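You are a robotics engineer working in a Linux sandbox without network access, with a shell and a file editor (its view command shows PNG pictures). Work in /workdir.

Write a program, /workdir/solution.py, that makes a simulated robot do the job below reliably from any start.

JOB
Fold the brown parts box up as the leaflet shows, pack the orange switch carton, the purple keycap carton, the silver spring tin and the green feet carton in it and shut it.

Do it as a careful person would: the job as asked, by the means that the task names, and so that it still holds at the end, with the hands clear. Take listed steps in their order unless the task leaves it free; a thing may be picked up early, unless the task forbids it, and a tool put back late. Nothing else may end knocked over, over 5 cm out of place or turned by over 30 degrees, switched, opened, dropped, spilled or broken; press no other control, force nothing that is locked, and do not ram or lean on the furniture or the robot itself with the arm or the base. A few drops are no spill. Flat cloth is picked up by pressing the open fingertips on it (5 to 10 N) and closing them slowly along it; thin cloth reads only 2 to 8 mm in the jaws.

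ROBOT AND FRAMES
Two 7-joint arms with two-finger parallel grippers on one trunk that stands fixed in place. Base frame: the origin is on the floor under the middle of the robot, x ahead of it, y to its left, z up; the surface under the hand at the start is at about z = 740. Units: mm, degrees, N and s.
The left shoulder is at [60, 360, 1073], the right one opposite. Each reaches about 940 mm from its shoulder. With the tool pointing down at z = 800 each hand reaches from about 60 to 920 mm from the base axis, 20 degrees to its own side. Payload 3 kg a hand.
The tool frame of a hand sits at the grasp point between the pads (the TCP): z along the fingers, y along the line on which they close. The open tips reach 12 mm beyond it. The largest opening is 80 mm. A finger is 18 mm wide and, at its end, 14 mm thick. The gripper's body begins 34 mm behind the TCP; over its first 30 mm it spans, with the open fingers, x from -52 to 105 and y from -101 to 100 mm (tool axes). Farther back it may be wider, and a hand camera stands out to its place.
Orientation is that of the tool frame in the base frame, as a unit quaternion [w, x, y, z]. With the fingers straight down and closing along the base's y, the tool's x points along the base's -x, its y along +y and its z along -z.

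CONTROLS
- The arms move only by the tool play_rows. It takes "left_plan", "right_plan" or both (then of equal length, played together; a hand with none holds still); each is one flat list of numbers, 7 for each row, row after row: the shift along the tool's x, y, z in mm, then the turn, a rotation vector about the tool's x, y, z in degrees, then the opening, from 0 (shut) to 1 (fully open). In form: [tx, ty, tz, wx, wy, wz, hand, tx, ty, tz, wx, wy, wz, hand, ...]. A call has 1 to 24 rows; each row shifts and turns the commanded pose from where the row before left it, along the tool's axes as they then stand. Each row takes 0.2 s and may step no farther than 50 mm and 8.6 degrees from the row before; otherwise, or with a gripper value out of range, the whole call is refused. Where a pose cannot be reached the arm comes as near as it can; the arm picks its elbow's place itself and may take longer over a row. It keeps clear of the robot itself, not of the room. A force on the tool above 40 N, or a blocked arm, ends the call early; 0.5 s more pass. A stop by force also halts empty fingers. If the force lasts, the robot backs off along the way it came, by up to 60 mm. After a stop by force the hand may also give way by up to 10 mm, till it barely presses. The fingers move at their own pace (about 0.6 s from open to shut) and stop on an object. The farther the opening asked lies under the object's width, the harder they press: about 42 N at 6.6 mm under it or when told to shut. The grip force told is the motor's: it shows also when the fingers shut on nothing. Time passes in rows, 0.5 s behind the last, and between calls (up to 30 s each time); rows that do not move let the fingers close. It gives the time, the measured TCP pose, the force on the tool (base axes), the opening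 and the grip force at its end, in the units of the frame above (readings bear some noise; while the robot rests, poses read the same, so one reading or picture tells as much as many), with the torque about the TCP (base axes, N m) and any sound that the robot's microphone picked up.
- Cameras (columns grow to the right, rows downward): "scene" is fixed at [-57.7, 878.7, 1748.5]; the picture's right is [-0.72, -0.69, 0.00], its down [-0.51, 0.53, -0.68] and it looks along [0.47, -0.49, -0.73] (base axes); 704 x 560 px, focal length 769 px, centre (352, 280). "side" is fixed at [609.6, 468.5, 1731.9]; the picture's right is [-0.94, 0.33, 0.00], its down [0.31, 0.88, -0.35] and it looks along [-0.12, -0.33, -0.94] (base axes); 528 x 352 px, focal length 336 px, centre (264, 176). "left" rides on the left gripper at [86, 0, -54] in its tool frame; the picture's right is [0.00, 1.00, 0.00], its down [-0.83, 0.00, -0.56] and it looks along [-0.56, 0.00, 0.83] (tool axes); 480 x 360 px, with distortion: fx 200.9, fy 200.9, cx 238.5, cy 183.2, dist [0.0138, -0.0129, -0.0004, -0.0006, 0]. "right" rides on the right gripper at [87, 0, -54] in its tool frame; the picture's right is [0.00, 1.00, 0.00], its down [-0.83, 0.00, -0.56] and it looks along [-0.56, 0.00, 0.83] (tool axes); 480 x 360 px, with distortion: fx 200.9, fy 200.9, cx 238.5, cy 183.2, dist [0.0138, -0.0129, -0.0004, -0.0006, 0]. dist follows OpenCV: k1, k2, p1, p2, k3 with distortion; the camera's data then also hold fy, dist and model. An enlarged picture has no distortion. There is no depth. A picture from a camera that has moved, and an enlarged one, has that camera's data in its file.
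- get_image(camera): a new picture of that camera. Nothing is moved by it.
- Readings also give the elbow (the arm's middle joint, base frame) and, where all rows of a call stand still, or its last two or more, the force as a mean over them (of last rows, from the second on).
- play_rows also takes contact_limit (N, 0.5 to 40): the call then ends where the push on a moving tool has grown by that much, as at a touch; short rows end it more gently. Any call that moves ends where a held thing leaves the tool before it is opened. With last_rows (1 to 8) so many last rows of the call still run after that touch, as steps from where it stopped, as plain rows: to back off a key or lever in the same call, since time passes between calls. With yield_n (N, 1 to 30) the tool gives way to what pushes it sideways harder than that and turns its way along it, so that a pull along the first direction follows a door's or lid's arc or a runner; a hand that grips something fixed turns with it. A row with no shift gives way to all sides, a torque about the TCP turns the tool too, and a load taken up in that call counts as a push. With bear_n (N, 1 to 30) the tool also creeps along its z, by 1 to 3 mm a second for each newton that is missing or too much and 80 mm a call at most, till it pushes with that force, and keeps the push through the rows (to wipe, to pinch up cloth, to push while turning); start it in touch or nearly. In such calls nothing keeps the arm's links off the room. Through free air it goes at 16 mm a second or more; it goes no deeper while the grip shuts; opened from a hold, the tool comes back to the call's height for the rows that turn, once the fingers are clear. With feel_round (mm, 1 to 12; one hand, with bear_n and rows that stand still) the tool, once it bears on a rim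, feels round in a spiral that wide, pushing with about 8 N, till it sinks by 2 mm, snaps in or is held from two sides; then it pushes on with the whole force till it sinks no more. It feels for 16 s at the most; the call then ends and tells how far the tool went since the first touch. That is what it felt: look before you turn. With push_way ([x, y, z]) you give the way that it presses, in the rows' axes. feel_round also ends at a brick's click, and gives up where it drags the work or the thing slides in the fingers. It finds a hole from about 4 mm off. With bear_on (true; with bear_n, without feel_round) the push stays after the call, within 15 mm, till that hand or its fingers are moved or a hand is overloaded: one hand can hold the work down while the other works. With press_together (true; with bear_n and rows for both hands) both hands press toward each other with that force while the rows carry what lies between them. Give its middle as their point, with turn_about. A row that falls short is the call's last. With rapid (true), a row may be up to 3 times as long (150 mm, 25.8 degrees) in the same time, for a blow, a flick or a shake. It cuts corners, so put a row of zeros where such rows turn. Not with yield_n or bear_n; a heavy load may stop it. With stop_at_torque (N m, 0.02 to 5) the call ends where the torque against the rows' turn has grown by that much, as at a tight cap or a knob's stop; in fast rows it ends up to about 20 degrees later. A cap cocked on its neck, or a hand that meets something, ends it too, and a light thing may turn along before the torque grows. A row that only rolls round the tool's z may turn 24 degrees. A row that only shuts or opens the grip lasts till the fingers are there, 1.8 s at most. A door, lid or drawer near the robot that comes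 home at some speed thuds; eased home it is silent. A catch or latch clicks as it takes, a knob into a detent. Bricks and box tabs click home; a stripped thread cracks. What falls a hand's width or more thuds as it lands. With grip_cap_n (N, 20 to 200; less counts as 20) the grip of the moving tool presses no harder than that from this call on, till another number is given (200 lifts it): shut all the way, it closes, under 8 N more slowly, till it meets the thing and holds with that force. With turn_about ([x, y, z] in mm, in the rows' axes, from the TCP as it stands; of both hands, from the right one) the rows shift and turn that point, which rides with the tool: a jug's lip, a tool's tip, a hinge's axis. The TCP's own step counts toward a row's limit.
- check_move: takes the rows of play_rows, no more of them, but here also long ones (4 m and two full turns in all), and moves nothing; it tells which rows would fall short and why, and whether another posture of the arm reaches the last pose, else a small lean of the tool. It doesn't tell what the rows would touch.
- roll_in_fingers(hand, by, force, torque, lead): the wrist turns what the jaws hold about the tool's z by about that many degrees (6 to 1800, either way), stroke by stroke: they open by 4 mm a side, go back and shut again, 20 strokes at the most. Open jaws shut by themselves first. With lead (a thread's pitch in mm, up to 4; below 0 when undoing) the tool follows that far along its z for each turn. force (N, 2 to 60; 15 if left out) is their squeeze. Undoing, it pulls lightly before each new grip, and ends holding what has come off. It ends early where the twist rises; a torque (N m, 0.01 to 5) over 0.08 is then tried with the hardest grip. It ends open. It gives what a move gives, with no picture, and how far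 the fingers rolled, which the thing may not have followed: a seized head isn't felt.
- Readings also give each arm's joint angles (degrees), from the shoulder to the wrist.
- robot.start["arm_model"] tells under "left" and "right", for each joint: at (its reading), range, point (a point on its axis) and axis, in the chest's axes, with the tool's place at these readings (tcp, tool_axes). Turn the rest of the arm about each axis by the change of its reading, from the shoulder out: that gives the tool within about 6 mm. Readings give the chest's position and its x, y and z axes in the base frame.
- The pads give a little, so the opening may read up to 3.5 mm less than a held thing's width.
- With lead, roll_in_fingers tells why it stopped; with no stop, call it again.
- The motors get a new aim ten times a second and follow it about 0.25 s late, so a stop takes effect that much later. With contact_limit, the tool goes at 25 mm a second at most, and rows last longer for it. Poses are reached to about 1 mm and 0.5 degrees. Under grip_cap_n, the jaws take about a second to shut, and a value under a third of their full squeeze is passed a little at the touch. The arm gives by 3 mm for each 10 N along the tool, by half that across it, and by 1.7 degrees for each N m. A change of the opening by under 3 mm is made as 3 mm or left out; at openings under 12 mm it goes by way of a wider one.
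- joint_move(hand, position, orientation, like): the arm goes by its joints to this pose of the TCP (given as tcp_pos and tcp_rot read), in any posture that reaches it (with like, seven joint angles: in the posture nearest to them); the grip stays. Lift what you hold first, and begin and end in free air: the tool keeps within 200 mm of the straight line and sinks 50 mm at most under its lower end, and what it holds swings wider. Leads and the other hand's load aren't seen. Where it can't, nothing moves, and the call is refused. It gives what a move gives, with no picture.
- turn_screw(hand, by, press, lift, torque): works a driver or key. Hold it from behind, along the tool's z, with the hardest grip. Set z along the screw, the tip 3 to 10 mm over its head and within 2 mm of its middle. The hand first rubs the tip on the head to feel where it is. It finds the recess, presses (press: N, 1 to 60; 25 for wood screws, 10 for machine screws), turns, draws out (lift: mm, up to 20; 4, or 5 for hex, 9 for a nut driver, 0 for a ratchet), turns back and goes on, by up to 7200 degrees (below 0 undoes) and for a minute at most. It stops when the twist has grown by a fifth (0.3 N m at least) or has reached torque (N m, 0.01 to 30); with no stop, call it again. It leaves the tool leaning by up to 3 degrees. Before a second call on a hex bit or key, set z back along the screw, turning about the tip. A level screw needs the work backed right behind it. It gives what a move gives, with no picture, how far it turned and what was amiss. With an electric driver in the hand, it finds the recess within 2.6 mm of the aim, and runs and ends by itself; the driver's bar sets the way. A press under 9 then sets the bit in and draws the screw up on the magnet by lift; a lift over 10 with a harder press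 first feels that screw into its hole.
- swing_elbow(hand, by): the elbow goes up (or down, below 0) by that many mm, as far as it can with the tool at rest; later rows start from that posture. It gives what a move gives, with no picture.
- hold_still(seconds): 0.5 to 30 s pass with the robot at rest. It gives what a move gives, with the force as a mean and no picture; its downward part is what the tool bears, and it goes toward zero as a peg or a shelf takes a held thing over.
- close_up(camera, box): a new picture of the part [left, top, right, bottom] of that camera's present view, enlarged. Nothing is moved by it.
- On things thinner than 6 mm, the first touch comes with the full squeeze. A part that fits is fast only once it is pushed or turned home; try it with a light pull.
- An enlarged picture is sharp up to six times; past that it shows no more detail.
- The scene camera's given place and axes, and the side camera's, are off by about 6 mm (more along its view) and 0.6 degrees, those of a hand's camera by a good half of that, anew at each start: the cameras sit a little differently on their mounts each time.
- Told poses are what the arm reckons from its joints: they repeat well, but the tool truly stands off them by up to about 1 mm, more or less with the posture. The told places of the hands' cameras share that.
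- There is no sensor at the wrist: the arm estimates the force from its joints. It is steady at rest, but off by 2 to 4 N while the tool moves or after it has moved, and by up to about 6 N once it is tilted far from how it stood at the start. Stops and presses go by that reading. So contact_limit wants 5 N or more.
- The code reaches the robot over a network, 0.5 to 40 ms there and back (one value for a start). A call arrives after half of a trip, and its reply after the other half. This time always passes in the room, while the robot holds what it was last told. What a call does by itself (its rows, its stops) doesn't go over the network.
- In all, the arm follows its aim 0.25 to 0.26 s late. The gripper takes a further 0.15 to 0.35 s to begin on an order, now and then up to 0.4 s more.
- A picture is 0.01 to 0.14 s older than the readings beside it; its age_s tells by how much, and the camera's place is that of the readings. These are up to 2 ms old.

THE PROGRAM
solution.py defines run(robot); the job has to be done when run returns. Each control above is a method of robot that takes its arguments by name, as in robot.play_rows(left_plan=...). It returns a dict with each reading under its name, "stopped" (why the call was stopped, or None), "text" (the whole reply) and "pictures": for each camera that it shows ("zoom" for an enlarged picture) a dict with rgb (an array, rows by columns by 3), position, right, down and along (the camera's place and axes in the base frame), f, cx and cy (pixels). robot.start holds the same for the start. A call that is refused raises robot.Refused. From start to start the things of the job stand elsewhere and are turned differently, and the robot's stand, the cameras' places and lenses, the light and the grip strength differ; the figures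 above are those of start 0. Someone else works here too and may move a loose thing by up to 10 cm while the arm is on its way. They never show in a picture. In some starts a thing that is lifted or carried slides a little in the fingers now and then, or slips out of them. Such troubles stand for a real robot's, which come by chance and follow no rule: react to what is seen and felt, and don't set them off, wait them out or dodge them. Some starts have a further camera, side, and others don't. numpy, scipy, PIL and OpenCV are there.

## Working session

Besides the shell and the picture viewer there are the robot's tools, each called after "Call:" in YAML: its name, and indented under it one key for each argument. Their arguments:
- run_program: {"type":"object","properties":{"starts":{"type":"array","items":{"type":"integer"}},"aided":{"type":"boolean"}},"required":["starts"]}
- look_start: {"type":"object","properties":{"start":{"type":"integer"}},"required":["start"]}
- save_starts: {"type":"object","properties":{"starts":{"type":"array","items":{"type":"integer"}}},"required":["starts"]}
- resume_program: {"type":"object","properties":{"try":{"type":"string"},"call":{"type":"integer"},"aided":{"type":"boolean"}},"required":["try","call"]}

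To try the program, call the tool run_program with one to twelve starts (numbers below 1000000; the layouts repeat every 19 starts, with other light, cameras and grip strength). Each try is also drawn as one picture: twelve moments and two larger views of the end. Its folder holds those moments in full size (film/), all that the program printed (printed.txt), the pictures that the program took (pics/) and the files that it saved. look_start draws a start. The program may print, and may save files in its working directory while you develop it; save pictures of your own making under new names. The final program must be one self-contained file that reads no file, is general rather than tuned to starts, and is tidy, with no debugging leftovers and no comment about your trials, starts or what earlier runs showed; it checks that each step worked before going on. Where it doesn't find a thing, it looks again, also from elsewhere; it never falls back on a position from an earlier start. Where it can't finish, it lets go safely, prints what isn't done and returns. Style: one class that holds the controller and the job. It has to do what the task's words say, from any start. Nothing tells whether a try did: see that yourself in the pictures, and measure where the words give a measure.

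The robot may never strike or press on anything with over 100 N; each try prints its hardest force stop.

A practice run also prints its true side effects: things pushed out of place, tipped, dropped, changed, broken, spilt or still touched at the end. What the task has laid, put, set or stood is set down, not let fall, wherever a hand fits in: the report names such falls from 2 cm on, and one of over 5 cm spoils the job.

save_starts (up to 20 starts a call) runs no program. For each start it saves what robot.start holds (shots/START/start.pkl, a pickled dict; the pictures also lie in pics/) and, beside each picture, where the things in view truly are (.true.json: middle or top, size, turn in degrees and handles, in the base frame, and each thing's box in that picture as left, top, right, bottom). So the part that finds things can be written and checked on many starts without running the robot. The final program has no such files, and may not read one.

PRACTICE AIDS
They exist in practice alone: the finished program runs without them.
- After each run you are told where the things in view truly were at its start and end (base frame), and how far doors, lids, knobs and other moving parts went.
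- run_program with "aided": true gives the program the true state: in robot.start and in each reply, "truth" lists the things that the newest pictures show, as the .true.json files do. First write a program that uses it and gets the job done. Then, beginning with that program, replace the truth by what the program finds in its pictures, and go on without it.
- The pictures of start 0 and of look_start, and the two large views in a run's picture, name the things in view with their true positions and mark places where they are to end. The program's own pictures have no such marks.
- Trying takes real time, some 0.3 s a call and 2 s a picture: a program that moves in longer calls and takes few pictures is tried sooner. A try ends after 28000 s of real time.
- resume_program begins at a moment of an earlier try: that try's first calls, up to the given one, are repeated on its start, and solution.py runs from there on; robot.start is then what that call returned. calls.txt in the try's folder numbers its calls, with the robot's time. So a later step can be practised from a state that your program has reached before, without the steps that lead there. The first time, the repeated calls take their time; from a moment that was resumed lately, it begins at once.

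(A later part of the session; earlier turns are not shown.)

```bash
cd /workdir; cat src/c_vision.py
```

```text
    # ---------------------------------------------------------------- seeing

    def photograph(self, hand):
        """A picture without distortion, with the parts that the robot hides marked."""
        picture = self.call('get_image', camera=hand)['pictures'][hand]
        K = np.array([[picture['f'], 0, picture['cx']], [0, picture.get('fy', picture['f']), picture['cy']], [0, 0, 1]])
        rgb = np.asarray(picture['rgb'], np.float32)
        maps = cv2.initUndistortRectifyMap(K, np.asarray(picture.get('dist', np.zeros(5)), float), None, K,
                                           rgb.shape[1::-1], cv2.CV_32FC1)
        view = {'hand': hand, 'K': K, 'eye': vec(*picture['position']),
                'axes': np.array([picture[key] for key in ('right', 'down', 'along')], float),
                'rgb': cv2.remap(rgb, *maps, cv2.INTER_LINEAR, borderMode=cv2.BORDER_REPLICATE)}
        robot = []
        for which in HANDS:
            point, R, opening = self.measured(which)
            parts = gripper(opening)
            if which != hand:
                parts += [block((-55, 110), (-20, 20), (-90, -42)), block((-70, 70), (-70, 90), (-360, -108))]
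            robot += [part @ R.T + point for part in parts]
        view['hidden'] = cv2.dilate(self.silhouette(view, robot), np.ones((9, 9), np.uint8)) > 0
        if hand not in self.white:
            self.white[hand] = self.table_colour(view)
        return self.classify(view)

    def classify(self, view):
        """Add two maps: 'plain' is 1 on the table and 0 on card in any shade, 'card' marks the brown pixels."""
        red, green, blue = np.moveaxis(view['rgb'] / self.white[view['hand']], -1, 0)
        view['plain'] = ((blue - 0.62 * red) / 0.38).astype(np.float32)
        red, green, blue = (cv2.GaussianBlur(c, (0, 0), 0.8) for c in (red, green, blue))
        warmth = (red - blue) / (red + green + blue + 0.05)
        view['card'] = (warmth > 0.065) & (warmth < 0.33) & (green < red) & (green > blue) & (red > 0.12)
        return view

    def table_colour(self, view):
        spots = block(np.arange(400, 760, 6), np.arange(-350, 560, 6), [TABLE])
        rgb = self.sample(view, view['rgb'], spots)[self.visible(view, spots)]
        warmth = (rgb[:, 0] - rgb[:, 2]) / (rgb.sum(1) + 1)
        grey = (warmth > -0.08) & (warmth < 0.1) & (rgb.min(1) > 60)
        if grey.sum() < 100:
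            raise Setback('the table is not in view')
        return np.median(rgb[grey & (warmth <= np.percentile(warmth[grey], 70))], 0)

    def to_camera(self, view, points, mount=None):
        mount = self.mount[view['hand']] if mount is None else mount
        return ((points - view['eye']) @ view['axes'].T - mount[:3]) @ rot(mount[3:])

    def project(self, view, points, mount=None):
        local = self.to_camera(view, points, mount)
        return (local / np.maximum(local[..., 2:], 1e-3)) @ view['K'][:2].T

    @staticmethod
    def lookup(image, pixels, outside=0):
        """An image's values at pixel coordinates of any shape."""
        flat = np.clip(pixels, -9999, 9999).astype(np.float32).reshape(-1, 2)
        rows = np.resize(flat, (len(flat) // 1000 + 1, 1000, 2))
        values = cv2.remap(image.astype(np.float32), rows, None, cv2.INTER_LINEAR, borderValue=outside)
        return values.reshape(-1, *image.shape[2:])[:len(flat)].reshape(pixels.shape[:-1] + image.shape[2:])

    def sample(self, view, image, points):
        return self.lookup(image, self.project(view, points))

    def visible(self, view, points):
        return self.sample(view, ~view['hidden'], points) > 0.99

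    def rim(self, view, solid):
        """The corners of a convex solid's outline in a view, as weights of the solid's own corners."""
        depth = self.to_camera(view, solid)[:, 2] - 15
        own = np.eye(len(solid))
        weights = [*own[depth > 0], *((depth[i] * own[j] - depth[j] * own[i]) / (depth[i] - depth[j])
                                      for i in np.flatnonzero(depth > 0) for j in np.flatnonzero(depth <= 0))]
        if len(weights) < 3:
            return own[:0]
        weights = np.array(weights)
        pixels = self.project(view, weights @ solid).astype(np.float32)
        return weights[cv2.convexHull(pixels, returnPoints=False).ravel()]

    def silhouette(self, view, solids):
        mask = np.zeros(view['rgb'].shape[:2], np.uint8)
        for solid in solids:
            corners = self.rim(view, solid) @ solid
            if len(corners) > 2:
                cv2.fillPoly(mask, [np.round(8 * self.project(view, corners)).astype(np.int32)], 1, shift=3)
        return mask

    def outline(self, view, solids, cover):
        """Spots along the visible outline of solids, as weights of all their corners, and its normals."""
        starts = np.cumsum([0, *map(len, solids)])
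        spots, normals = [np.zeros((0, starts[-1]))], [np.zeros((0, 2))]
        for solid, start in zip(solids, starts):
            rim = self.rim(view, solid)
            pixels = self.project(view, rim @ solid)
            for i in range(len(rim)):
                count = round(np.linalg.norm((rim[i] - rim[i - 1]) @ solid) / 4)
                du, dv = pixels[i] - pixels[i - 1]
                if count and np.hypot(du, dv) > 1:
                    t = (np.arange(count)[:, None] + 0.5) / count
                    spots.append(np.zeros((count, starts[-1])))
                    spots[-1][:, start:start + len(solid)] = rim[i - 1] + (rim[i] - rim[i - 1]) * t
                    normals.append(np.tile(vec(dv, -du) / np.hypot(du, dv), (count, 1)))
        spots, normals = np.vstack(spots), np.vstack(normals)
        across = self.project(view, spots @ np.vstack(solids))[:, None] + normals[:, None] * vec(-3, 2, 4)[:, None]
        free = (self.lookup(self.silhouette(view, solids), across[:, 1:]) < 0.3).all(1)
        free &= (self.lookup(cover, across, outside=1) < 0.01).all(1)
        return spots[free], normals[free]

    def edges(self, image, pixels, normals, reach):
        """How far along each normal the image steps up from about 0 toward 1; NaN where it does not."""
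        offsets = np.arange(-reach - 2.5, reach + 2.6, 0.5)
        line = self.lookup(image, pixels[:, None] + normals[:, None] * offsets[:, None], outside=np.nan)
        inside, outside, slope = line[:, :-10], line[:, 10:], line[:, 7:-3] - line[:, 3:-7]
        offsets = offsets[5:-5]
        good = (outside - inside > 0.3) & (inside < 0.45 * outside)
        merit = np.where(good, np.nan_to_num(slope) * (1 - 0.3 * (offsets / reach) ** 2), 0)
        near = np.abs(offsets - offsets[merit.argmax(1), None]) < 1.1
        weight = np.where(near, np.maximum(np.nan_to_num(slope), 0) ** 3, 0)
        return np.where(merit.max(1) > 0.12, weight @ offsets / (weight.sum(1) + 1e-9), np.nan)

    def fit(self, views, shape, start, spread, image='plain', reaches=(9, 5, 3, 3), mounts=False):
        """Adjust the values of shape(values), a list of convex solids, till its outline lies on the edges.

        With `mounts` the last twelve values are the errors of the two cameras' mounts.
        Gives the values and, for each view, how many outline spots were found and how many looked for.
        """
        def mount(values, view):
            return values[-12:].reshape(2, 6)[list(HANDS).index(view['hand'])] if mounts else None

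        start, spread = np.array(start, float), np.array(spread, float)
        values = start.copy()
        for reach in reaches:
            solids = shape(values)
            trials = [(trial, np.vstack(shape(trial))) for trial in values + 0.05 * np.eye(len(values))]
            slopes, misses, tally = [np.zeros((0, len(values)))], [[]], []
            for view in views:
                spots, normals = self.outline(view, solids, view.get('cover', view['hidden']))
                pixels = self.project(view, spots @ np.vstack(solids))
                miss = self.edges(view[image], pixels, normals, reach)
                found = np.isfinite(miss)
                moves = [((self.project(view, spots[found] @ corners, mount(trial, view)) - pixels[found])
                          * normals[found]).sum(1) / 0.05 for trial, corners in trials]
                slopes.append(np.array(moves).T)
                misses.append(miss[found])
                tally.append(((np.abs(miss[found]) < 1.5).sum(), len(miss)))
            slope, miss, change = np.vstack(slopes), np.concatenate(misses), np.zeros(len(values))
            for scale in (reach / 2, reach / 4, reach / 6):
                weight = 0.4 / (1 + ((miss - slope @ change) / scale) ** 2)
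                change = np.linalg.solve(slope.T * weight @ slope + np.diag(spread ** -2),
                                         slope.T @ (weight * miss) + (start - values) / spread ** 2)
            values += change
            if mounts:
                self.mount = dict(zip(HANDS, values[-12:].reshape(2, 6).copy()))
        return values, np.array(tally)

    def panels(self, box, angle):
        """The corners of all panels in the base frame."""
        placed = {'floor': (rot(Z, box[2]), vec(*box[:2], TABLE))}
        for name, (parent, crease, azimuth, _) in list(PANELS.items())[1:]:
            R, origin = placed[parent]
            fold = rot(heading(azimuth - 90), angle.get(name, 0))
            placed[name] = R @ fold, origin + R @ (crease - fold @ crease)
        return [PANELS[name][3] @ R.T + origin for name, (R, origin) in placed.items()]

    def fit_box(self, views, spread=(6, 6, 3), reaches=(9, 5, 3, 3)):
        """The box's place and the angles of its raised panels, with the tally of the fit."""
        raised = [name for name in CREASES if self.angle[name] > 0 and name not in self.locked]

        def shape(values):
            return self.panels(values, {**self.angle, **dict(zip(raised, values[3:]))})

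        values, tally = self.fit(views, shape, [*self.box, *(self.angle[name] for name in raised)],
                                 [*spread, *[4] * len(raised)], reaches=reaches)
        return values[:3], dict(zip(raised, np.maximum(values[3:], 0))), tally.sum(0)

    def mismatch(self, views, angle):
        """How many pixels tell against the box having these angles."""
        solids = self.panels(self.box, {**self.angle, **angle})
        return sum(((self.silhouette(view, solids) != view['card']) & ~view['hidden']).sum() for view in views)

    def search(self, views, masks, shape, near, level, cell, half, turns):
        """The place (x, y, yaw) where the shadows that shape(place) casts from the cameras cover the masks best."""
        xs, ys = np.arange(200, 950, cell), np.arange(-450, 750, cell)
        xs, ys = (np.pad(v, half, 'reflect', reflect_type='odd') for v in (xs, ys))
        spots = block(xs, ys, [level]).reshape(len(xs), len(ys), 3)
        on_table = (spots[..., 0] > 200) & (spots[..., 0] < 950)
        maps = [((2 * self.sample(view, mask, spots) - 1) * self.visible(view, spots) * on_table).astype(np.float32)
                for view, mask in zip(views, masks)]
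        best = -np.inf
        for yaw in turns:
            score = 0
            for view, seen in zip(views, maps):
                shadow = np.zeros((2 * half + 1, 2 * half + 1), np.uint8)
                for solid in shape((*near, yaw)):
                    rays = solid - view['eye']
                    cast = (view['eye'] + rays * (level - view['eye'][2]) / rays[:, 2:])[:, :2]
                    corners = np.round((cast - near)[:, ::-1] / cell + half).astype(np.int32)
                    cv2.fillPoly(shadow, [cv2.convexHull(corners)], 1)
                pattern = 2.0 * shadow - cv2.dilate(shadow, np.ones((half // 5 | 1,) * 2, np.uint8))
                score = score + cv2.matchTemplate(seen, pattern.astype(np.float32), cv2.TM_CCORR)
            i, j = np.unravel_index(score.argmax(), score.shape)
            if score[i, j] > best:
                best, place = score[i, j], vec(xs[i + half], ys[j + half], yaw)
        return place

    def search_box(self, views):
        return self.search(views, [view['card'] for view in views], lambda box: self.panels(box, self.angle),
                           vec(520, 200) if self.box is None else self.box[:2], TABLE, 5, 69, range(-180, 180, 3))

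    def coloured(self, view, name):
        """The pixels that have a part's colour; those of the tin are grey and unlike their surroundings."""
        rgb = cv2.GaussianBlur(view['rgb'], (0, 0), 0.8)
        hue, saturation, _ = cv2.split(cv2.cvtColor(rgb / self.white[view['hand']], cv2.COLOR_RGB2HSV))
        if PARTS[name].hues:
            return (saturation > 0.13) & (hue > PARTS[name].hues[0]) & (hue < PARTS[name].hues[1])
        return (saturation < 0.13) & (np.abs(rgb - cv2.medianBlur(rgb.astype(np.uint8), 91)).max(-1) > 20)

    def set_off(self, view, solid):
        """Add the map 'ground', 0 for the colours inside a solid's outline and 1 for those round it, and 'cover'."""
        middle = solid.mean(0)
        before = [panel for panel in self.panels(self.box, self.angle)
                  if np.prod((np.array([view['eye'], middle]) - panel[0]) @ (panel[len(panel) // 2] - panel[0])) < 0]
        view['cover'] = view['hidden'] | (self.silhouette(view, before) > 0)
        mask = self.silhouette(view, [solid])
        bins = tuple(np.moveaxis(view['rgb'].clip(0, 255).astype(int) // 8, -1, 0))
        shares = []
        for area in (cv2.erode(mask, np.ones((5, 5))), cv2.dilate(mask, np.ones((25, 25))) - cv2.dilate(mask, np.ones((5, 5)))):
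            counts = np.zeros((32, 32, 32))
            np.add.at(counts, bins, area * ~view['cover'])
            shares.append(gaussian_filter(counts, 1.0)[bins] / (counts.sum() + 1) + 1e-6)
        view['ground'] = (shares[1] / sum(shares)).astype(np.float32)
        return (mask > 0) & ~view['cover']

    def fit_part(self, views, name, place):
        """A part's (x, y, yaw, level) fitted from near `place`, or None if it is not seen there."""
        spread = [6, 6, 6 if PARTS[name].hues else 0.1, 2 if len(views) > 1 else 0.1]
        for reaches in ((8, 5), (4, 3), (3, 3)):
            areas = [self.set_off(view, top_face(name, *place)) for view in views]
            place, tally = self.fit(views, lambda values: [top_face(name, *values)], place, spread, 'ground', reaches)
        found, sought = tally.sum(0)
        share = np.mean([self.coloured(view, name)[area].sum() / (area.sum() + 1) for view, area in zip(views, areas)])
        self.part_quality = int(found), int(sought), round(float(share), 2)
        return place if found > 0.7 * sought + 3 and share > 0.2 else None

    def search_part(self, views, name, near):
        part = PARTS[name]
        masks = [self.coloured(view, name) for view in views]
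        for _ in range(3):
            rough = self.search(views, masks, lambda place: [top_face(name, *place)], near,
                                TABLE + CARD + part.size[2], 2.5, 30, range(0, 180, 10) if part.hues else [0])
            place = self.fit_part(views, name, (*rough, TABLE + CARD))
            if place is not None:
                return place
            for view, mask in zip(views, masks):
                mask &= self.silhouette(view, [top_face(name, *rough)]) == 0
        return None
```

```bash
cd /workdir; cat src/f_pack.py src/g_shut.py; cat dev/wrap.py; cat m.sh r.sh lg.sh l1.sh l2.sh tr.py; cat dev/kin.py
```

```text
    # ---------------------------------------------------------------- packing

    def find_part(self, name):
        """Look for a part from two sides: on the tray, then in the box and round about."""
        for spot in (self.tray_middle, self.box[:2], (420, -60), (650, -60), (420, -300), (650, -300)):
            views = []
            for camera in (270, 180):
                self.travel({'right': (vec(*spot, TABLE + 210) + 70 * heading(camera), tool(camera), OPEN)}, 130)
                views.append(self.photograph('right'))
            place = self.search_part(views, name, vec(*spot))
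            if place is not None:
                return place
        raise Impasse(f'the {name} was not found')

    def pick(self, name):
        """Come down on a part, looking again on the way, and grip it. Gives the pose of the grip."""
        width = PARTS[name].size[1]
        place = self.find_part(name)
        camera = wrap(2 * place[2], 540) / 2 if PARTS[name].hues else 270

        def grip(up=0.0, opening=min(OPEN, width + 18)):
            turn = wrap(2 * (place[2] - camera)) / 2 if PARTS[name].hues else 0
            return tip((*place[:2], place[3] + 9 + up), tool(camera + turn), opening)

        for up in (85, 30):
            self.travel({'right': grip(up)}, 0)
            self.play({'right': [grip(up)]})
            place = self.fit_part([self.photograph('right')], name, place)
            if place is None:
                raise Setback(f'the {name} has moved')
        self.play({'right': [grip(30)]})
        self.play({'right': [grip()]}, 5, contact_limit=10)
        self.play({'right': [grip(opening=0)]})
        if not width - 5 < self.width('right') < width + 2:
            raise Setback(f'the fingers missed the {name}')
        return grip(opening=0)

    def set_down(self, pose):
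        """Lower the held part to a base-frame pose and leave it there."""
        self.play({'right': [shifted(pose, 40 * Z)]}, 25)
        self.play({'right': [shifted(pose, 6 * Z)]}, 5, contact_limit=8)
        self.play({'right': [shifted(pose, -Z)]}, 2)
        self.nudge('right', opening=self.width('right') + 8)
        self.rise('right', 100)

    def pack(self, name):
        part = PARTS[name]
        self.stand_aside('left')
        grip = self.pick(name)
        goal = tip((*part.place, CARD + 9), tool(part.turn), 0)
        try:
            self.approach('right', goal, 92)
            if self.width('right') < part.size[1] - 5:
                raise Setback(f'the {name} has slipped out')
            self.set_down(self.to_base(goal))
        except Setback:
            if part.size[1] - 5 < self.width('right') < part.size[1] + 2:
                self.travel({'right': grip}, 92)
                self.set_down(grip)
            raise
        place = vec(*self.at((*part.place, 0))[:2], self.box[2] + part.turn, TABLE + CARD)
        self.nudge('right', opening=OPEN)
        seen = self.fit_part([self.photograph('right')], name, place)
        if seen is None or np.linalg.norm(seen[:2] - place[:2]) > 8:
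            raise Setback(f'the {name} does not lie in its place')
        self.packed.add(name)

    # ---------------------------------------------------------------- shutting

    def behind_lid(self, back, lid, along=55, lean=55, depth=3, opening=OPEN):
        """The pose in which the fingertips push on the outside of the lid, so far along it."""
        R, normal = tool(270, 90, lean), vec(0, *circle(back + lid - 90))
        clear = CARD / 2 - depth + max(0, 17.5 * R[:, 0] @ normal)
        return tip(self.on_lid(back, lid, along) - 22 * X + clear * normal, R, opening, x=8.75)

    def before_flap(self, lid, flap, off=1.5):
        """The pose in which the edge of a pad touches the outside of the flap, with the back wall up."""
        angle = 89.5 + lid + flap
        y, z = self.on_lid(89.5, lid)[1:] + 33 * circle(angle) + off * circle(angle - 90)
        return self.flap_finger(y, max(z, 62))

    @staticmethod
    def flap_finger(y, z):
        return pad((52, y, z), tool(0, 270, 30), 56, 270)

    def raise_lid(self):
        """Hold the front wall down and push back wall and lid over from behind, till the flap hangs over the box."""
        def on_wall(y, z):
            return tip((97, y, z), tool(270, 270, 45), OPEN, x=8.75)

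        stations = np.array([(0, 0, 92, 45), (30, 10, 92, 50), (55, 14, 92, 55), (78, 16, 80, 55),
                             (88, 24, 62, 55), (89, 40, 55, 55), (89, 52, 55, 55)])
        back, lid = self.angle['back wall'], self.angle['lid']
        way = [[np.interp(total, stations[:, :2].sum(1), column) for column in stations.T]
               for total in np.arange(141, min(back + lid, 135), -5)[::-1]]
        entry = self.behind_lid(back, lid, *way[0][2:], depth=-8, opening=32)
        entry = shifted(entry, Z * max(0, 24 - entry[0][2]))
        self.approach('right', on_wall(-58, 62), 130)
        self.move('right', [on_wall(-58, 62), on_wall(-58, 54)], 20)
        self.move('right', [on_wall(-58, 45)], 1.5)
        self.hover('left', shifted(entry, 80 * Y), 200)
        self.angle.update({'back wall': 89.5, 'lid': 90, 'lid flap': 90})
        self.move('left', [shifted(entry, 80 * Y)])
        self.move('left', [entry], 10)
        self.move('left', [self.behind_lid(*station, depth=2, opening=32) for station in way], 12)
        self.move('right', [on_wall(-58, 56), on_wall(-105, 58), on_wall(-140, 100)], 10)

    def shut(self):
        """Bring the lid down while a finger steers the flap in behind the front wall."""
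        self.raise_lid()
        self.move('right', [self.flap_finger(-150, 140)])
        self.move('left', [self.behind_lid(89.5, lid) for lid in (56, 60)], 6)
        self.move('right', [self.before_flap(61.5, 60, off) for off in (25, 6)], 15)
        self.move('right', [self.before_flap(61.5, flap) for flap in range(60, 121, 5)], 4)
        way = np.linspace(0, 1, 7)[1:]
        self.play({'right': [self.to_base(self.before_flap(61.5 + 9 * t, 120 - 3 * t)) for t in way],
                   'left': [self.to_base(self.behind_lid(89.5, 60 + 9 * t)) for t in way]}, 6)
        self.move('left', [self.behind_lid(89.5, lid, lean=lean) for lid, lean in ((72, 53), (74, 51))], 4)
        self.entered = self.lag('left')
        self.move('right', [self.flap_finger(*spot) for spot in ((-48, 62), (-62, 68), (-90, 110), (-160, 140))], 8)
        for lid, lean in ((80, 42), (84, 38), (88, 35), (90, 35)):
            self.move('left', [self.behind_lid(89.5, lid, lean=lean)], 4)
            if self.lag('left')[2] > 9:
                raise Setback('the flap did not go in')
        self.wait(8)
        self.nudge('left', 20 * Z, step=2)
        self.rise('left', 130)

    # ---------------------------------------------------------------- the job

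    def is_shut(self):
        return self.angle['back wall'] > 80 and self.angle['back wall'] + self.angle['lid'] > 174

    def steps(self):
        def checked(what, done, work, tries):
            return what, lambda: self.achieve(what, done, work, tries)

        return [('find the blank', self.survey), ('fold the box', self.fold),
                *(checked(f'pack the {name}', partial(self.packed.__contains__, name), partial(self.pack, name), 6)
                  for name in PARTS),
                checked('shut the lid', self.is_shut, self.shut, 5)]

    def do_job(self):
        steps = self.steps()
        for k, (_, step) in enumerate(steps):
            try:
                step()
            except (Setback, Impasse) as why:
                self.let_go()
                print(f'Stopped: {why}. Not done: {", ".join(what for what, _ in steps[k:])}.')
                return
        print('The box is folded, packed and shut.')


def run(robot):
    BoxPacker(robot).do_job()


# ---- development wrapper
import builtins, pickle, sys, traceback
np.set_printoptions(precision=1, suppress=True, linewidth=200)
LOG = open('log.txt', 'w'); TRACE = open('trace.pkl', 'wb')
def print(*a): builtins.print(f'#{D.n if D else 0}', *a, file=LOG, flush=True)
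D = None
def short(n): return ''.join(w[0] for w in n.split()) if ' ' in n else n
class Dev(BoxPacker):
    keys = (); n = 0; k = 0; carrying = None; step = ''
    def pick(s, name):
        s.carrying = None; r = super().pick(name); s.carrying = name; return r
    def achieve(s, what, *a, **k):
        s.step = what; super().achieve(what, *a, **k)
    def call(s, control, **a):
        s.n += 1; r = super().call(control, **a)
        if r.get('heard'): print('HEARD', r['heard'])
        odd = [k for k in r if k not in s.robot.start and k not in ('heard', 'truth', 'stopped') and k not in s.keys]
        odd = [k for k in odd if 'joints allow' not in k and 'mean' not in k and k != 'taken']
        if odd: s.keys = (*s.keys, *odd); print('KEY', [(k, str(r[k])[:150]) for k in odd])
        f = sys._getframe(1); who = []
        while f: who.append(f.f_code.co_name); f = f.f_back
        pickle.dump(dict(n=s.n, control=control, args=a, who=[w for w in who if w not in ('call', 'play', 'move', 'nudge', 'travel')][:3], aim=dict(s.aim), box=s.box,
                         reply={k: v for k, v in r.items() if k not in ('pictures', 'truth', 'text')}, text=r['text'][:1500] if control != 'get_image' else ''), TRACE); TRACE.flush()
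        if control == 'get_image':
            for t in r.get('truth', []):
                name = t['name'].replace('brown parts box ', ''); old = s.T.get(name)
                if old and 'now' not in t and 'brown' not in t['name'] and np.linalg.norm(vec(*t['centre']) - old['centre']) > 12 and (t['name'] != s.carrying or t.get('tilt', 0) > 3): print('MOVED', name[:6], vec(*old['centre']), vec(*t['centre']), t.get('yaw'), t.get('tilt'))
                s.T[name] = t
        return r
    def true_box(s):
        b = s.T.get('brown parts box')
        if not b: return vec(0, 0, 0), {}
        return vec(*b['centre'][:2], b['yaw']), {n: s.T[n]['now'] for n in CREASES if n in s.T}
    def photograph(s, hand):
        v = super().photograph(hand); s.k += 1; s.last_k = s.k
        keep = {k: (v[k].round().astype('u1') if k == 'rgb' else v[k]) for k in ('hand', 'K', 'eye', 'axes', 'rgb', 'hidden')}
        pickle.dump((keep, s.T, s.state()), open(f'v{s.k:03d}.pkl', 'wb'))
        return v
    def state(s): return {k: v for k, v in vars(s).items() if k not in ('robot', 'readings', 'T')}
    def report(s, t):
        b, a = s.true_box(); e = s.box - b; e[2] = wrap(e[2])
        ch = [f"{short(n)}={a[n]:.0f}" + (f"/{s.angle[n]:.0f}" if abs(a[n] - s.angle[n]) > 5 else '') for n in a if abs(a[n] - s.shown.get(n, 0)) > 6 or abs(a[n] - s.angle[n]) > 10]
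        s.shown = {**s.shown, **a}
        odd = np.abs(e).max() > 3 or s.tal[0] < .8 * s.tal[1]
        print(f"v{s.k} {short(s.step or t)} {s.box.round().astype(int).tolist()}".replace(', ', ','), f'ERR {e} {s.tal}' if odd else '', *ch)
    def fit_box(s, *a, **k):
        r = super().fit_box(*a, **k); s.tal = r[2]; s.fitted = r[0]; return r
    def survey(s):
        super().survey(); s.report('survey'); pickle.dump({k: getattr(s, k) for k in KEEP}, open(f's{s.n}.pkl', 'wb')); print('table', s.edge, s.leaflet, s.tray, s.tray_middle)
    def inspect(s, *a):
        super().inspect(*a); s.report('insp')
        pickle.dump({k: getattr(s, k) for k in KEEP}, open(f's{s.n}.pkl', 'wb'))
    def approach(s, hand, *a, **k):
        u = s.untouched; s.fitted = s.box
        try: super().approach(hand, *a, **k)
        finally:
            d = s.fitted - s.box if u else 0
            if u and (s.tal[0] < .6 * s.tal[1] or np.linalg.norm(d) > 2.7): print('  appr', hand[0], f'v{s.k}', d, s.tal)
    def pinch(s, hand, *a, **k):
        try: super().pinch(hand, *a, **k)
        finally:
            if VERB: print('  pinch', hand[0], s.width(hand), s.lag(hand))
    def lift_edge(s, hand, name, camera):
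        print('  lift', hand[0], short(name), camera) if 'side' in name and len(s.tried) < 2 or s.tried.count((name, hand)) > 1 or hand not in name else 0; super().lift_edge(hand, name, camera)
    def play(s, ways, *a, **k):
        super().play(ways, *a, **k)
        for h in ways:
            if VERB > 1:
                T = {x['name'].replace('brown parts box ', ''): x for c in CAMS for x in s.robot.get_image(camera=c).get('truth', [])}
                b = T.get('brown parts box')
                print(h[0], s.to_box(s.aim[h])[0] + TIP * s.to_box(s.aim[h])[1][:, 2], 'lag', s.lag(h), s.width(h), *[f"{short(n)}={T[n]['now']:.1f}" for n in WATCH if n in T], tabpos(T), *([vec(*b['centre'], b['yaw'], b['tilt']).astype(int)] if b and BOX else []))
            p, R, _ = s.measured(h); e = np.linalg.norm(rotvec(R.T @ s.aim[h][1])); d = p - s.aim[h][0]
            if e > 2.5 or np.linalg.norm(d[:2]) > 7 or not -5 < d[2] < 14: print('  OFF', h[0], sys._getframe(2).f_code.co_name, d, f'{e:.1f}')
KEEP = ('box', 'angle', 'mount', 'white', 'edge', 'leaflet', 'tray', 'tray_middle', 'packed', 'locked', 'tried', 'aim')
def tabpos(T):
    if not all(n in T and n in WATCH for n in ('front wall', 'wall top', 'inner wall')): return ''
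    a = np.cumsum([T[n]['now'] for n in ('front wall', 'wall top', 'inner wall')])
    return 'tab %.2f %.2f' % tuple(vec(-61.5, 1.5) + sum(l * circle(180 - x) for l, x in zip((49.3, 6.7, 48.3), a)))
BOX = 0; VERB = 0; CAMS = (); WATCH = ()
def verb(watch=(), cams=('right',)): globals().update(VERB=2, WATCH=watch, CAMS=cams if watch else ())
def start(robot, state=None):
    global D
    D = Dev(robot); D.T = {}; D.shown = {}; D.tal = (1, 1)
    if state: vars(D).update(pickle.loads(__import__('base64').b64decode(state)))
    return D
def peek(d, t=''):
    r = d.robot.get_image(camera='scene'); T = {x['name'].replace('brown parts box ', ''): x for x in r.get('truth', [])}
    b = T.get('brown parts box', {})
    print('PEEK', t, b.get('centre'), b.get('yaw'), b.get('tilt'), *[f"{short(n)}={T[n]['now']:.0f}" for n in ('back wall', 'lid', 'lid flap', 'left lid wing', 'right lid wing') if n in T])

def true_part(s, name):
    t = s.T.get(name)
    return vec(*t['centre'][:2], t['yaw'] + (0 if name[0] == 'o' else 90), t['foot_top_z'][0]), t.get('tilt')
def fit_part(s, views, name, place):
    r = BoxPacker.fit_part(s, views, name, place)
    if name in s.T:
        t, tilt = true_part(s, name); e = (vec(*place) if r is None else r) - t; e[2] = wrap(2 * e[2]) / 2 * (name[0] != 's')
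        if r is None or np.abs(e).max() > 2.5 or tilt: print(f'  part {name[:3]} v{s.k}', 'NONE' if r is None else '', e, *s.part_quality, f'tilt {tilt}' if tilt else '')
    return r
Dev.fit_part = fit_part
#!/bin/bash
# m.sh "python body of run()"  -> dev build
cat src/*.py dev/wrap.py > solution.py; printf 'def run(robot):\n    %s\n' "$1" >> solution.py; python3 -m py_compile solution.py
#!/bin/bash
# r.sh run call|vN "body" -> dev build resuming with saved state
cat src/*.py dev/wrap.py > solution.py; printf 'STATE = "%s"\ndef run(robot):\n    d=start(robot, STATE)\n    %s\n' "$(python3 st.py $1 $2)" "$3" >> solution.py; python3 -m py_compile solution.py
#!/bin/bash
for d in $(ls -d runs/* | sort -t/ -k2 -n | tail -${1:-1}); do echo "== $d"; cut -c1-${2:-150} $d/log.txt | tr '\n' '|' | sed 's/  */ /g'; echo; tail -3 $d/printed.txt | cut -c1-200; done
#!/bin/bash
d=runs/$(ls runs | tail -1); sed 's/  */ /g; s/\[ /[/g; s/\. / /g; s/\.\]/]/g' $d/log.txt | cut -c1-${1:-170}; tail -3 $d/printed.txt | cut -c1-200
#!/bin/bash
./l1.sh | tr '\n' ' ' | sed 's/#[0-9]* F/F/g; s/#/\n#/g'
"""tr.py run_dir_prefix from to : per-call trace"""
import sys,glob,pickle,numpy as np
from scipy.spatial.transform import Rotation as Rot
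np.set_printoptions(precision=1,suppress=True,linewidth=200)
def trace(p):
    f=open(sorted(glob.glob(f'runs/{p}*'))[0]+'/trace.pkl','rb'); out=[]
    while True:
        try: out.append(pickle.load(f))
        except EOFError: return out
def line(c):
    r=c['reply']; s=f"#{c['n']} {c['who'][0]}"
    if c['control']!='play_rows': s+=' '+c['control']
    b=c['box'] if c['box'] is not None else np.zeros(3); B=Rot.from_euler('z',-b[2],degrees=True).as_matrix()
    for h in('left','right'):
        if h+'_plan' in c['args']:
            p,R,o=c['aim'][h]; t=B@(p+12*R[:,2]-[b[0],b[1],740])
            s+=f" {h[0]}{len(c['args'][h+'_plan'])//7} {t.round()} lag{B@(np.array(r[h+'_tcp_pos'])-p)} w{r[h+'_gripper_width']} F{(B@np.array(r[h+'_wrist_force'])).round()}"
    for k in r:
        if k in('stopped','heard') and r[k] or 'reach' in k: s+=f' {k}:{str(r[k])[:70]}'
    import re
    return re.sub(r'\.(?=[ \]])','',re.sub(' +',' ',s)).replace('[ ','[').replace(' ]',']')
if __name__=='__main__':
    for c in trace(sys.argv[1]):
        if int(sys.argv[2])<=c['n']<=int(sys.argv[3]) and c['control']!='get_image':
            print(line(c))
            if len(sys.argv)>4: print(c['text'])
import numpy as np
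from scipy.spatial.transform import Rotation as Rot
from scipy.spatial import cKDTree
class Arm:
    def __init__(s,m,chest=(0,0,1073)):
        s.at=np.array(m['at']);s.rng=np.array(m['range']);s.P=np.array(m['point'])+chest;s.A=np.array(m['axis']);s.A/=np.linalg.norm(s.A,axis=1)[:,None]
        s.tcp=np.array(m['tcp'])+chest;u,_,v=np.linalg.svd(np.array(m['tool_axes']).T);s.R=u@v
    def fk(s,q):
        R=np.eye(3);t=np.zeros(3);P=[];A=[]
        Rs=Rot.from_rotvec(s.A*np.radians(np.array(q)-s.at)[:,None]).as_matrix()
        for i in range(7):
            P.append(R@s.P[i]+t);A.append(R@s.A[i])
            t=t+R@(s.P[i]-Rs[i]@s.P[i]);R=R@Rs[i]
        return R@s.tcp+t,R@s.R,np.array(P),np.array(A)
    def ik(s,p,R,q,n=60):
        q=np.array(q,float)
        for k in range(n):
            t,Q,P,A=s.fk(q);e=np.r_[(p-t)/300,Rot.from_matrix(R@Q.T).as_rotvec()]
            if np.abs(e).max()<2e-4: break
            J=np.c_[np.cross(A,t-P)/300,A].T
            m=np.minimum(q-s.rng[:,0],s.rng[:,1]-q);W=np.clip(m/15,.02,1)
            dq=W*(J.T@np.linalg.solve((J*W)@J.T+1e-4*np.eye(6),e))
            dq*=min(1,.2/np.abs(dq).max());q=np.clip(q+np.degrees(dq),s.rng[:,0],s.rng[:,1])
        return q,np.abs(e).max()*300
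def boxpts(lo,hi,d=8):
    g=[np.linspace(a,b,max(2,int((b-a)/d)+2)) for a,b in zip(lo,hi)]
    G=np.stack(np.meshgrid(*g,indexing='ij'),-1).reshape(-1,3)
    return G[((G==lo)|(G==hi)).any(1)]
def cyl(r,z0,z1,d=10):
    a=np.linspace(0,2*np.pi,int(6.3*r/d),endpoint=False)
    return np.array([(r*np.cos(t),r*np.sin(t),z) for t in a for z in np.linspace(z0,z1,int((z1-z0)/d)+2)])
BODY=np.vstack([boxpts((-18,-94,-44),(18,94,-34)),boxpts((-21,-101,-112),(21,101,-42)),boxpts((-52,-16,-80),(-21,16,-44)),
  boxpts((-12,-12,-12),(12,12,12))@Rot.from_euler('y',-34,degrees=True).as_matrix().T+(89,0,-61),boxpts((21,-5,-88),(80,5,-68)),
  cyl(32,-110,-85),cyl(45,-265,-108),boxpts((-28,30,-148),(28,88,-108))])
def handpts(o):
    f=np.vstack([boxpts((-8.7,0,-5.5),(8.7,13.5,12),5),boxpts((-10.5,0,-34),(10.5,25,-22),6),boxpts((-9.5,0,-22),(9.5,19,-5.5),6)])+(0,40*o,0)
    return np.vstack([f,f*(1,-1,1),BODY])
def spheres(arm,q,o):
    t,R,P,A=arm.fk(q)
    H=handpts(o)@R.T+t
    w=P[5];f=t-207*R[:,2];e=P[3]
    e2=w+(A[4]*((e-w)@A[4]))
    C=[(w+(f-w)*k,52) for k in(0,.5,1)]+[(w+A[5]*k,50) for k in(-45,45)]+[(w+(e2-w)*k,68) for k in np.linspace(.1,1,10)]+[(e,85)]+[(e+(P[0]-e)*k,75) for k in np.linspace(0,1,6)]
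    return H,np.array([c for c,r in C]),np.array([r for c,r in C])
def gap(a,b):
    Ha,Ca,ra=a;Hb,Cb,rb=b;ta,tb=cKDTree(Ha),cKDTree(Hb)
    return min(ta.query(Hb,distance_upper_bound=200)[0].min(),(ta.query(Cb)[0]-rb).min(),(tb.query(Ca)[0]-ra).min(),(np.linalg.norm(Ca[:,None]-Cb,axis=2)-ra[:,None]-rb).min())
ARM={'left': {'at': [8.84, 12.05, 4.58, 106.19, -1.08, 61.79, 13.89], 'range': [[-164.0, 164.0], [-99.0, 99.0], [-164.0, 164.0], [6.0, 174.0], [-164.0, 164.0], [-33.0, 179.0], [-209.0, 119.0]], 'point': [[60.0, 360.0, 0.0], [60.0, 360.0, 0.0], [125.2, 349.9, 309.0], [203.6, 331.0, 291.9], [570.5, 242.3, 183.1], [570.5, 242.3, 183.1], [655.9, 221.2, 76.1]], 'axis': [[0.0, 0.0, -1.0], [0.1538, 0.9881, 0.0], [-0.2063, 0.0321, -0.978], [0.2304, 0.973, -0.0167], [-0.8558, 0.2107, 0.4725], [0.239, 0.971, -0.0001], [-0.0002, 0.0001, 1.0]], 'slides': [False, False, False, False, False, False, False], 'tcp': [656.0, 221.2, -23.9], 'tool_axes': [[-1.0, -0.001, -0.0002], [-0.001, 1.0, -0.0001], [0.0002, -0.0001, -1.0]]}, 'right': {'at': [-1.28, 2.49, 0.05, 126.99, -0.03, 50.49, -1.23], 'range': [[-164.0, 164.0], [-99.0, 99.0], [-164.0, 164.0], [6.0, 174.0], [-164.0, 164.0], [-33.0, 179.0], [-209.0, 119.0]], 'point': [[60.0, -360.0, 0.0], [60.0, -360.0, 0.0], [73.8, -360.3, 315.7], [156.2, -362.1, 312.1], [504.9, -369.5, 131.6], [504.9, -369.5, 131.6], [592.9, -371.4, 24.6]], 'axis': [[0.0, 0.0, 1.0], [0.0223, 0.9998, 0.0], [0.0435, -0.001, 0.9991], [0.0214, 0.9998, 0.0], [0.7716, -0.0165, -0.6359], [0.0211, 0.9998, -0.0003], [0.0005, -0.0003, -1.0]], 'slides': [False, False, False, False, False, False, False], 'tcp': [593.0, -371.4, -75.4], 'tool_axes': [[-1.0, -0.0005, -0.0005], [-0.0005, 1.0, -0.0003], [0.0005, -0.0003, -1.0]]}}
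```

```bash
cd /workdir; python3 tr.py 083_start0 212 232; cat st.py; ls runs | tail -12
```

```text
#212 hover l16 [-98 27 78] lag[-0.4 0.8 -0.2] w47.6 F[-0 -1 1]
#215 pinch l3 [-97 10 26] lag[0.3 0.4 0.1] w47.6 F[1 0 -0]
#216 pinch l1 [-97 10 26] lag[0.3 0.3 0.3] w2.5 F[1 0 0]
#217 pinch l2 [-97 10 23] lag[0.1 0.3 3.2] w2.5 F[2 -1 7]
#218 hover r8 [50 -202 77] lag[-0.1 0.1 0] w47.6 F[1 1 -0]
#219 lock_front_wall r3 [50 -182 22] lag[-0.6 -0.3 -0.1] w47.6 F[1 0 -1]
#220 lock_front_wall r24 [50 -123 76] lag[-0.5 -0.6 -0.3] w47.3 F[-1 -1 -2]
#221 lock_front_wall r24 [50 -55 64] lag[0.4 -1.7 0.8] w47.3 F[4 -3 1]
#222 lock_front_wall r19 [50 -51 16] lag[-1.1 2.1 3.2] w28.0 F[-0 3 4]
#223 lock_front_wall r6 [50 -53 9] lag[-0 1.5 1.6] w25.2 F[-1 2 4]
#224 lock_front_wall r5 [50 -54 6] lag[-0.2 2.3 4.1] w23.2 F[2 2 8]
#225 press_tabs r5 [50 -58 4] lag[-0.6 1.8 5.8] w9.0 F[4 -0 11]
#226 press_tabs r3 [50 -56 3] lag[-0.6 0.8 4] w26.0 F[3 -1 8]
#227 press_tabs r5 [50 -56 10] lag[0.2 0.4 -0.8] w26.0 F[0 2 -2]
#228 press_tabs r5 [50 -63 10] lag[-0.4 1.7 0.5] w26.6 F[-1 5 -1]
#229 press_tabs r5 [50 -63 1] lag[-1 1.9 5.9] w26.0 F[3 3 11]
#230 press_tabs r3 [50 -63 1] lag[-1.2 2.5 6.3] w16.0 F[-0 5 9]
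#231 press_tabs r4 [50 -63 -3] lag[-1.2 2.4 10.2] w15.7 F[3 3 18]
#232 press_tabs r7 [50 -63 10] lag[-0 0.5 -0.1] w26.0 F[1 2 -1]
import sys,glob,pickle,base64,os
d=sorted(glob.glob(f'runs/{sys.argv[1]}*'))[0]; a=sys.argv[2]
if a[0]=='v':
    k=int(a[1:]); st=pickle.load(open(f'{d}/v{k+1:03d}.pkl','rb'))[2]; st['aim']=pickle.load(open(f'{d}/v{k:03d}.pkl','rb'))[2]['aim']
    st={k:st[k] for k in ('box','angle','mount','white','edge','leaflet','tray','tray_middle','packed','locked','tried','aim')}
else:
    n=max(int(os.path.basename(f)[1:-4]) for f in glob.glob(f'{d}/s[0-9]*.pkl') if int(os.path.basename(f)[1:-4])<=int(a))
    st=pickle.load(open(f'{d}/s{n}.pkl','rb'))
    if n!=int(a):
        from tr import trace
        c=[c for c in trace(sys.argv[1]) if c['n']==int(a)][0]; st.update(aim=c['aim'],box=c['box'])
print(base64.b64encode(pickle.dumps(st)).decode())
078_start15
079_start15
080_start15
081_start1
082_start1
083_start0
083_start10
083_start2
083_start3
083_start5
083_start9
084_start0
```

```bash
cd /workdir; ./r.sh 083_start0 225 "verb(('front wall','wall top','inner wall'),('right',))
    for y,z,o in ((-58,4,0),(-58,-3,0),(-63,-3,0),(-63,-3,4.5),(-63,-3,7.6),(-63,-3,10.7),(-63,-3,13.8)):
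        d.move('right',[tip((50,y-o/2*0,z),tool(0),o)]*3,2,may_lose=True); print(d.force('right'), d.readings['right_grip_force'])"
```

```text
(no output)
```

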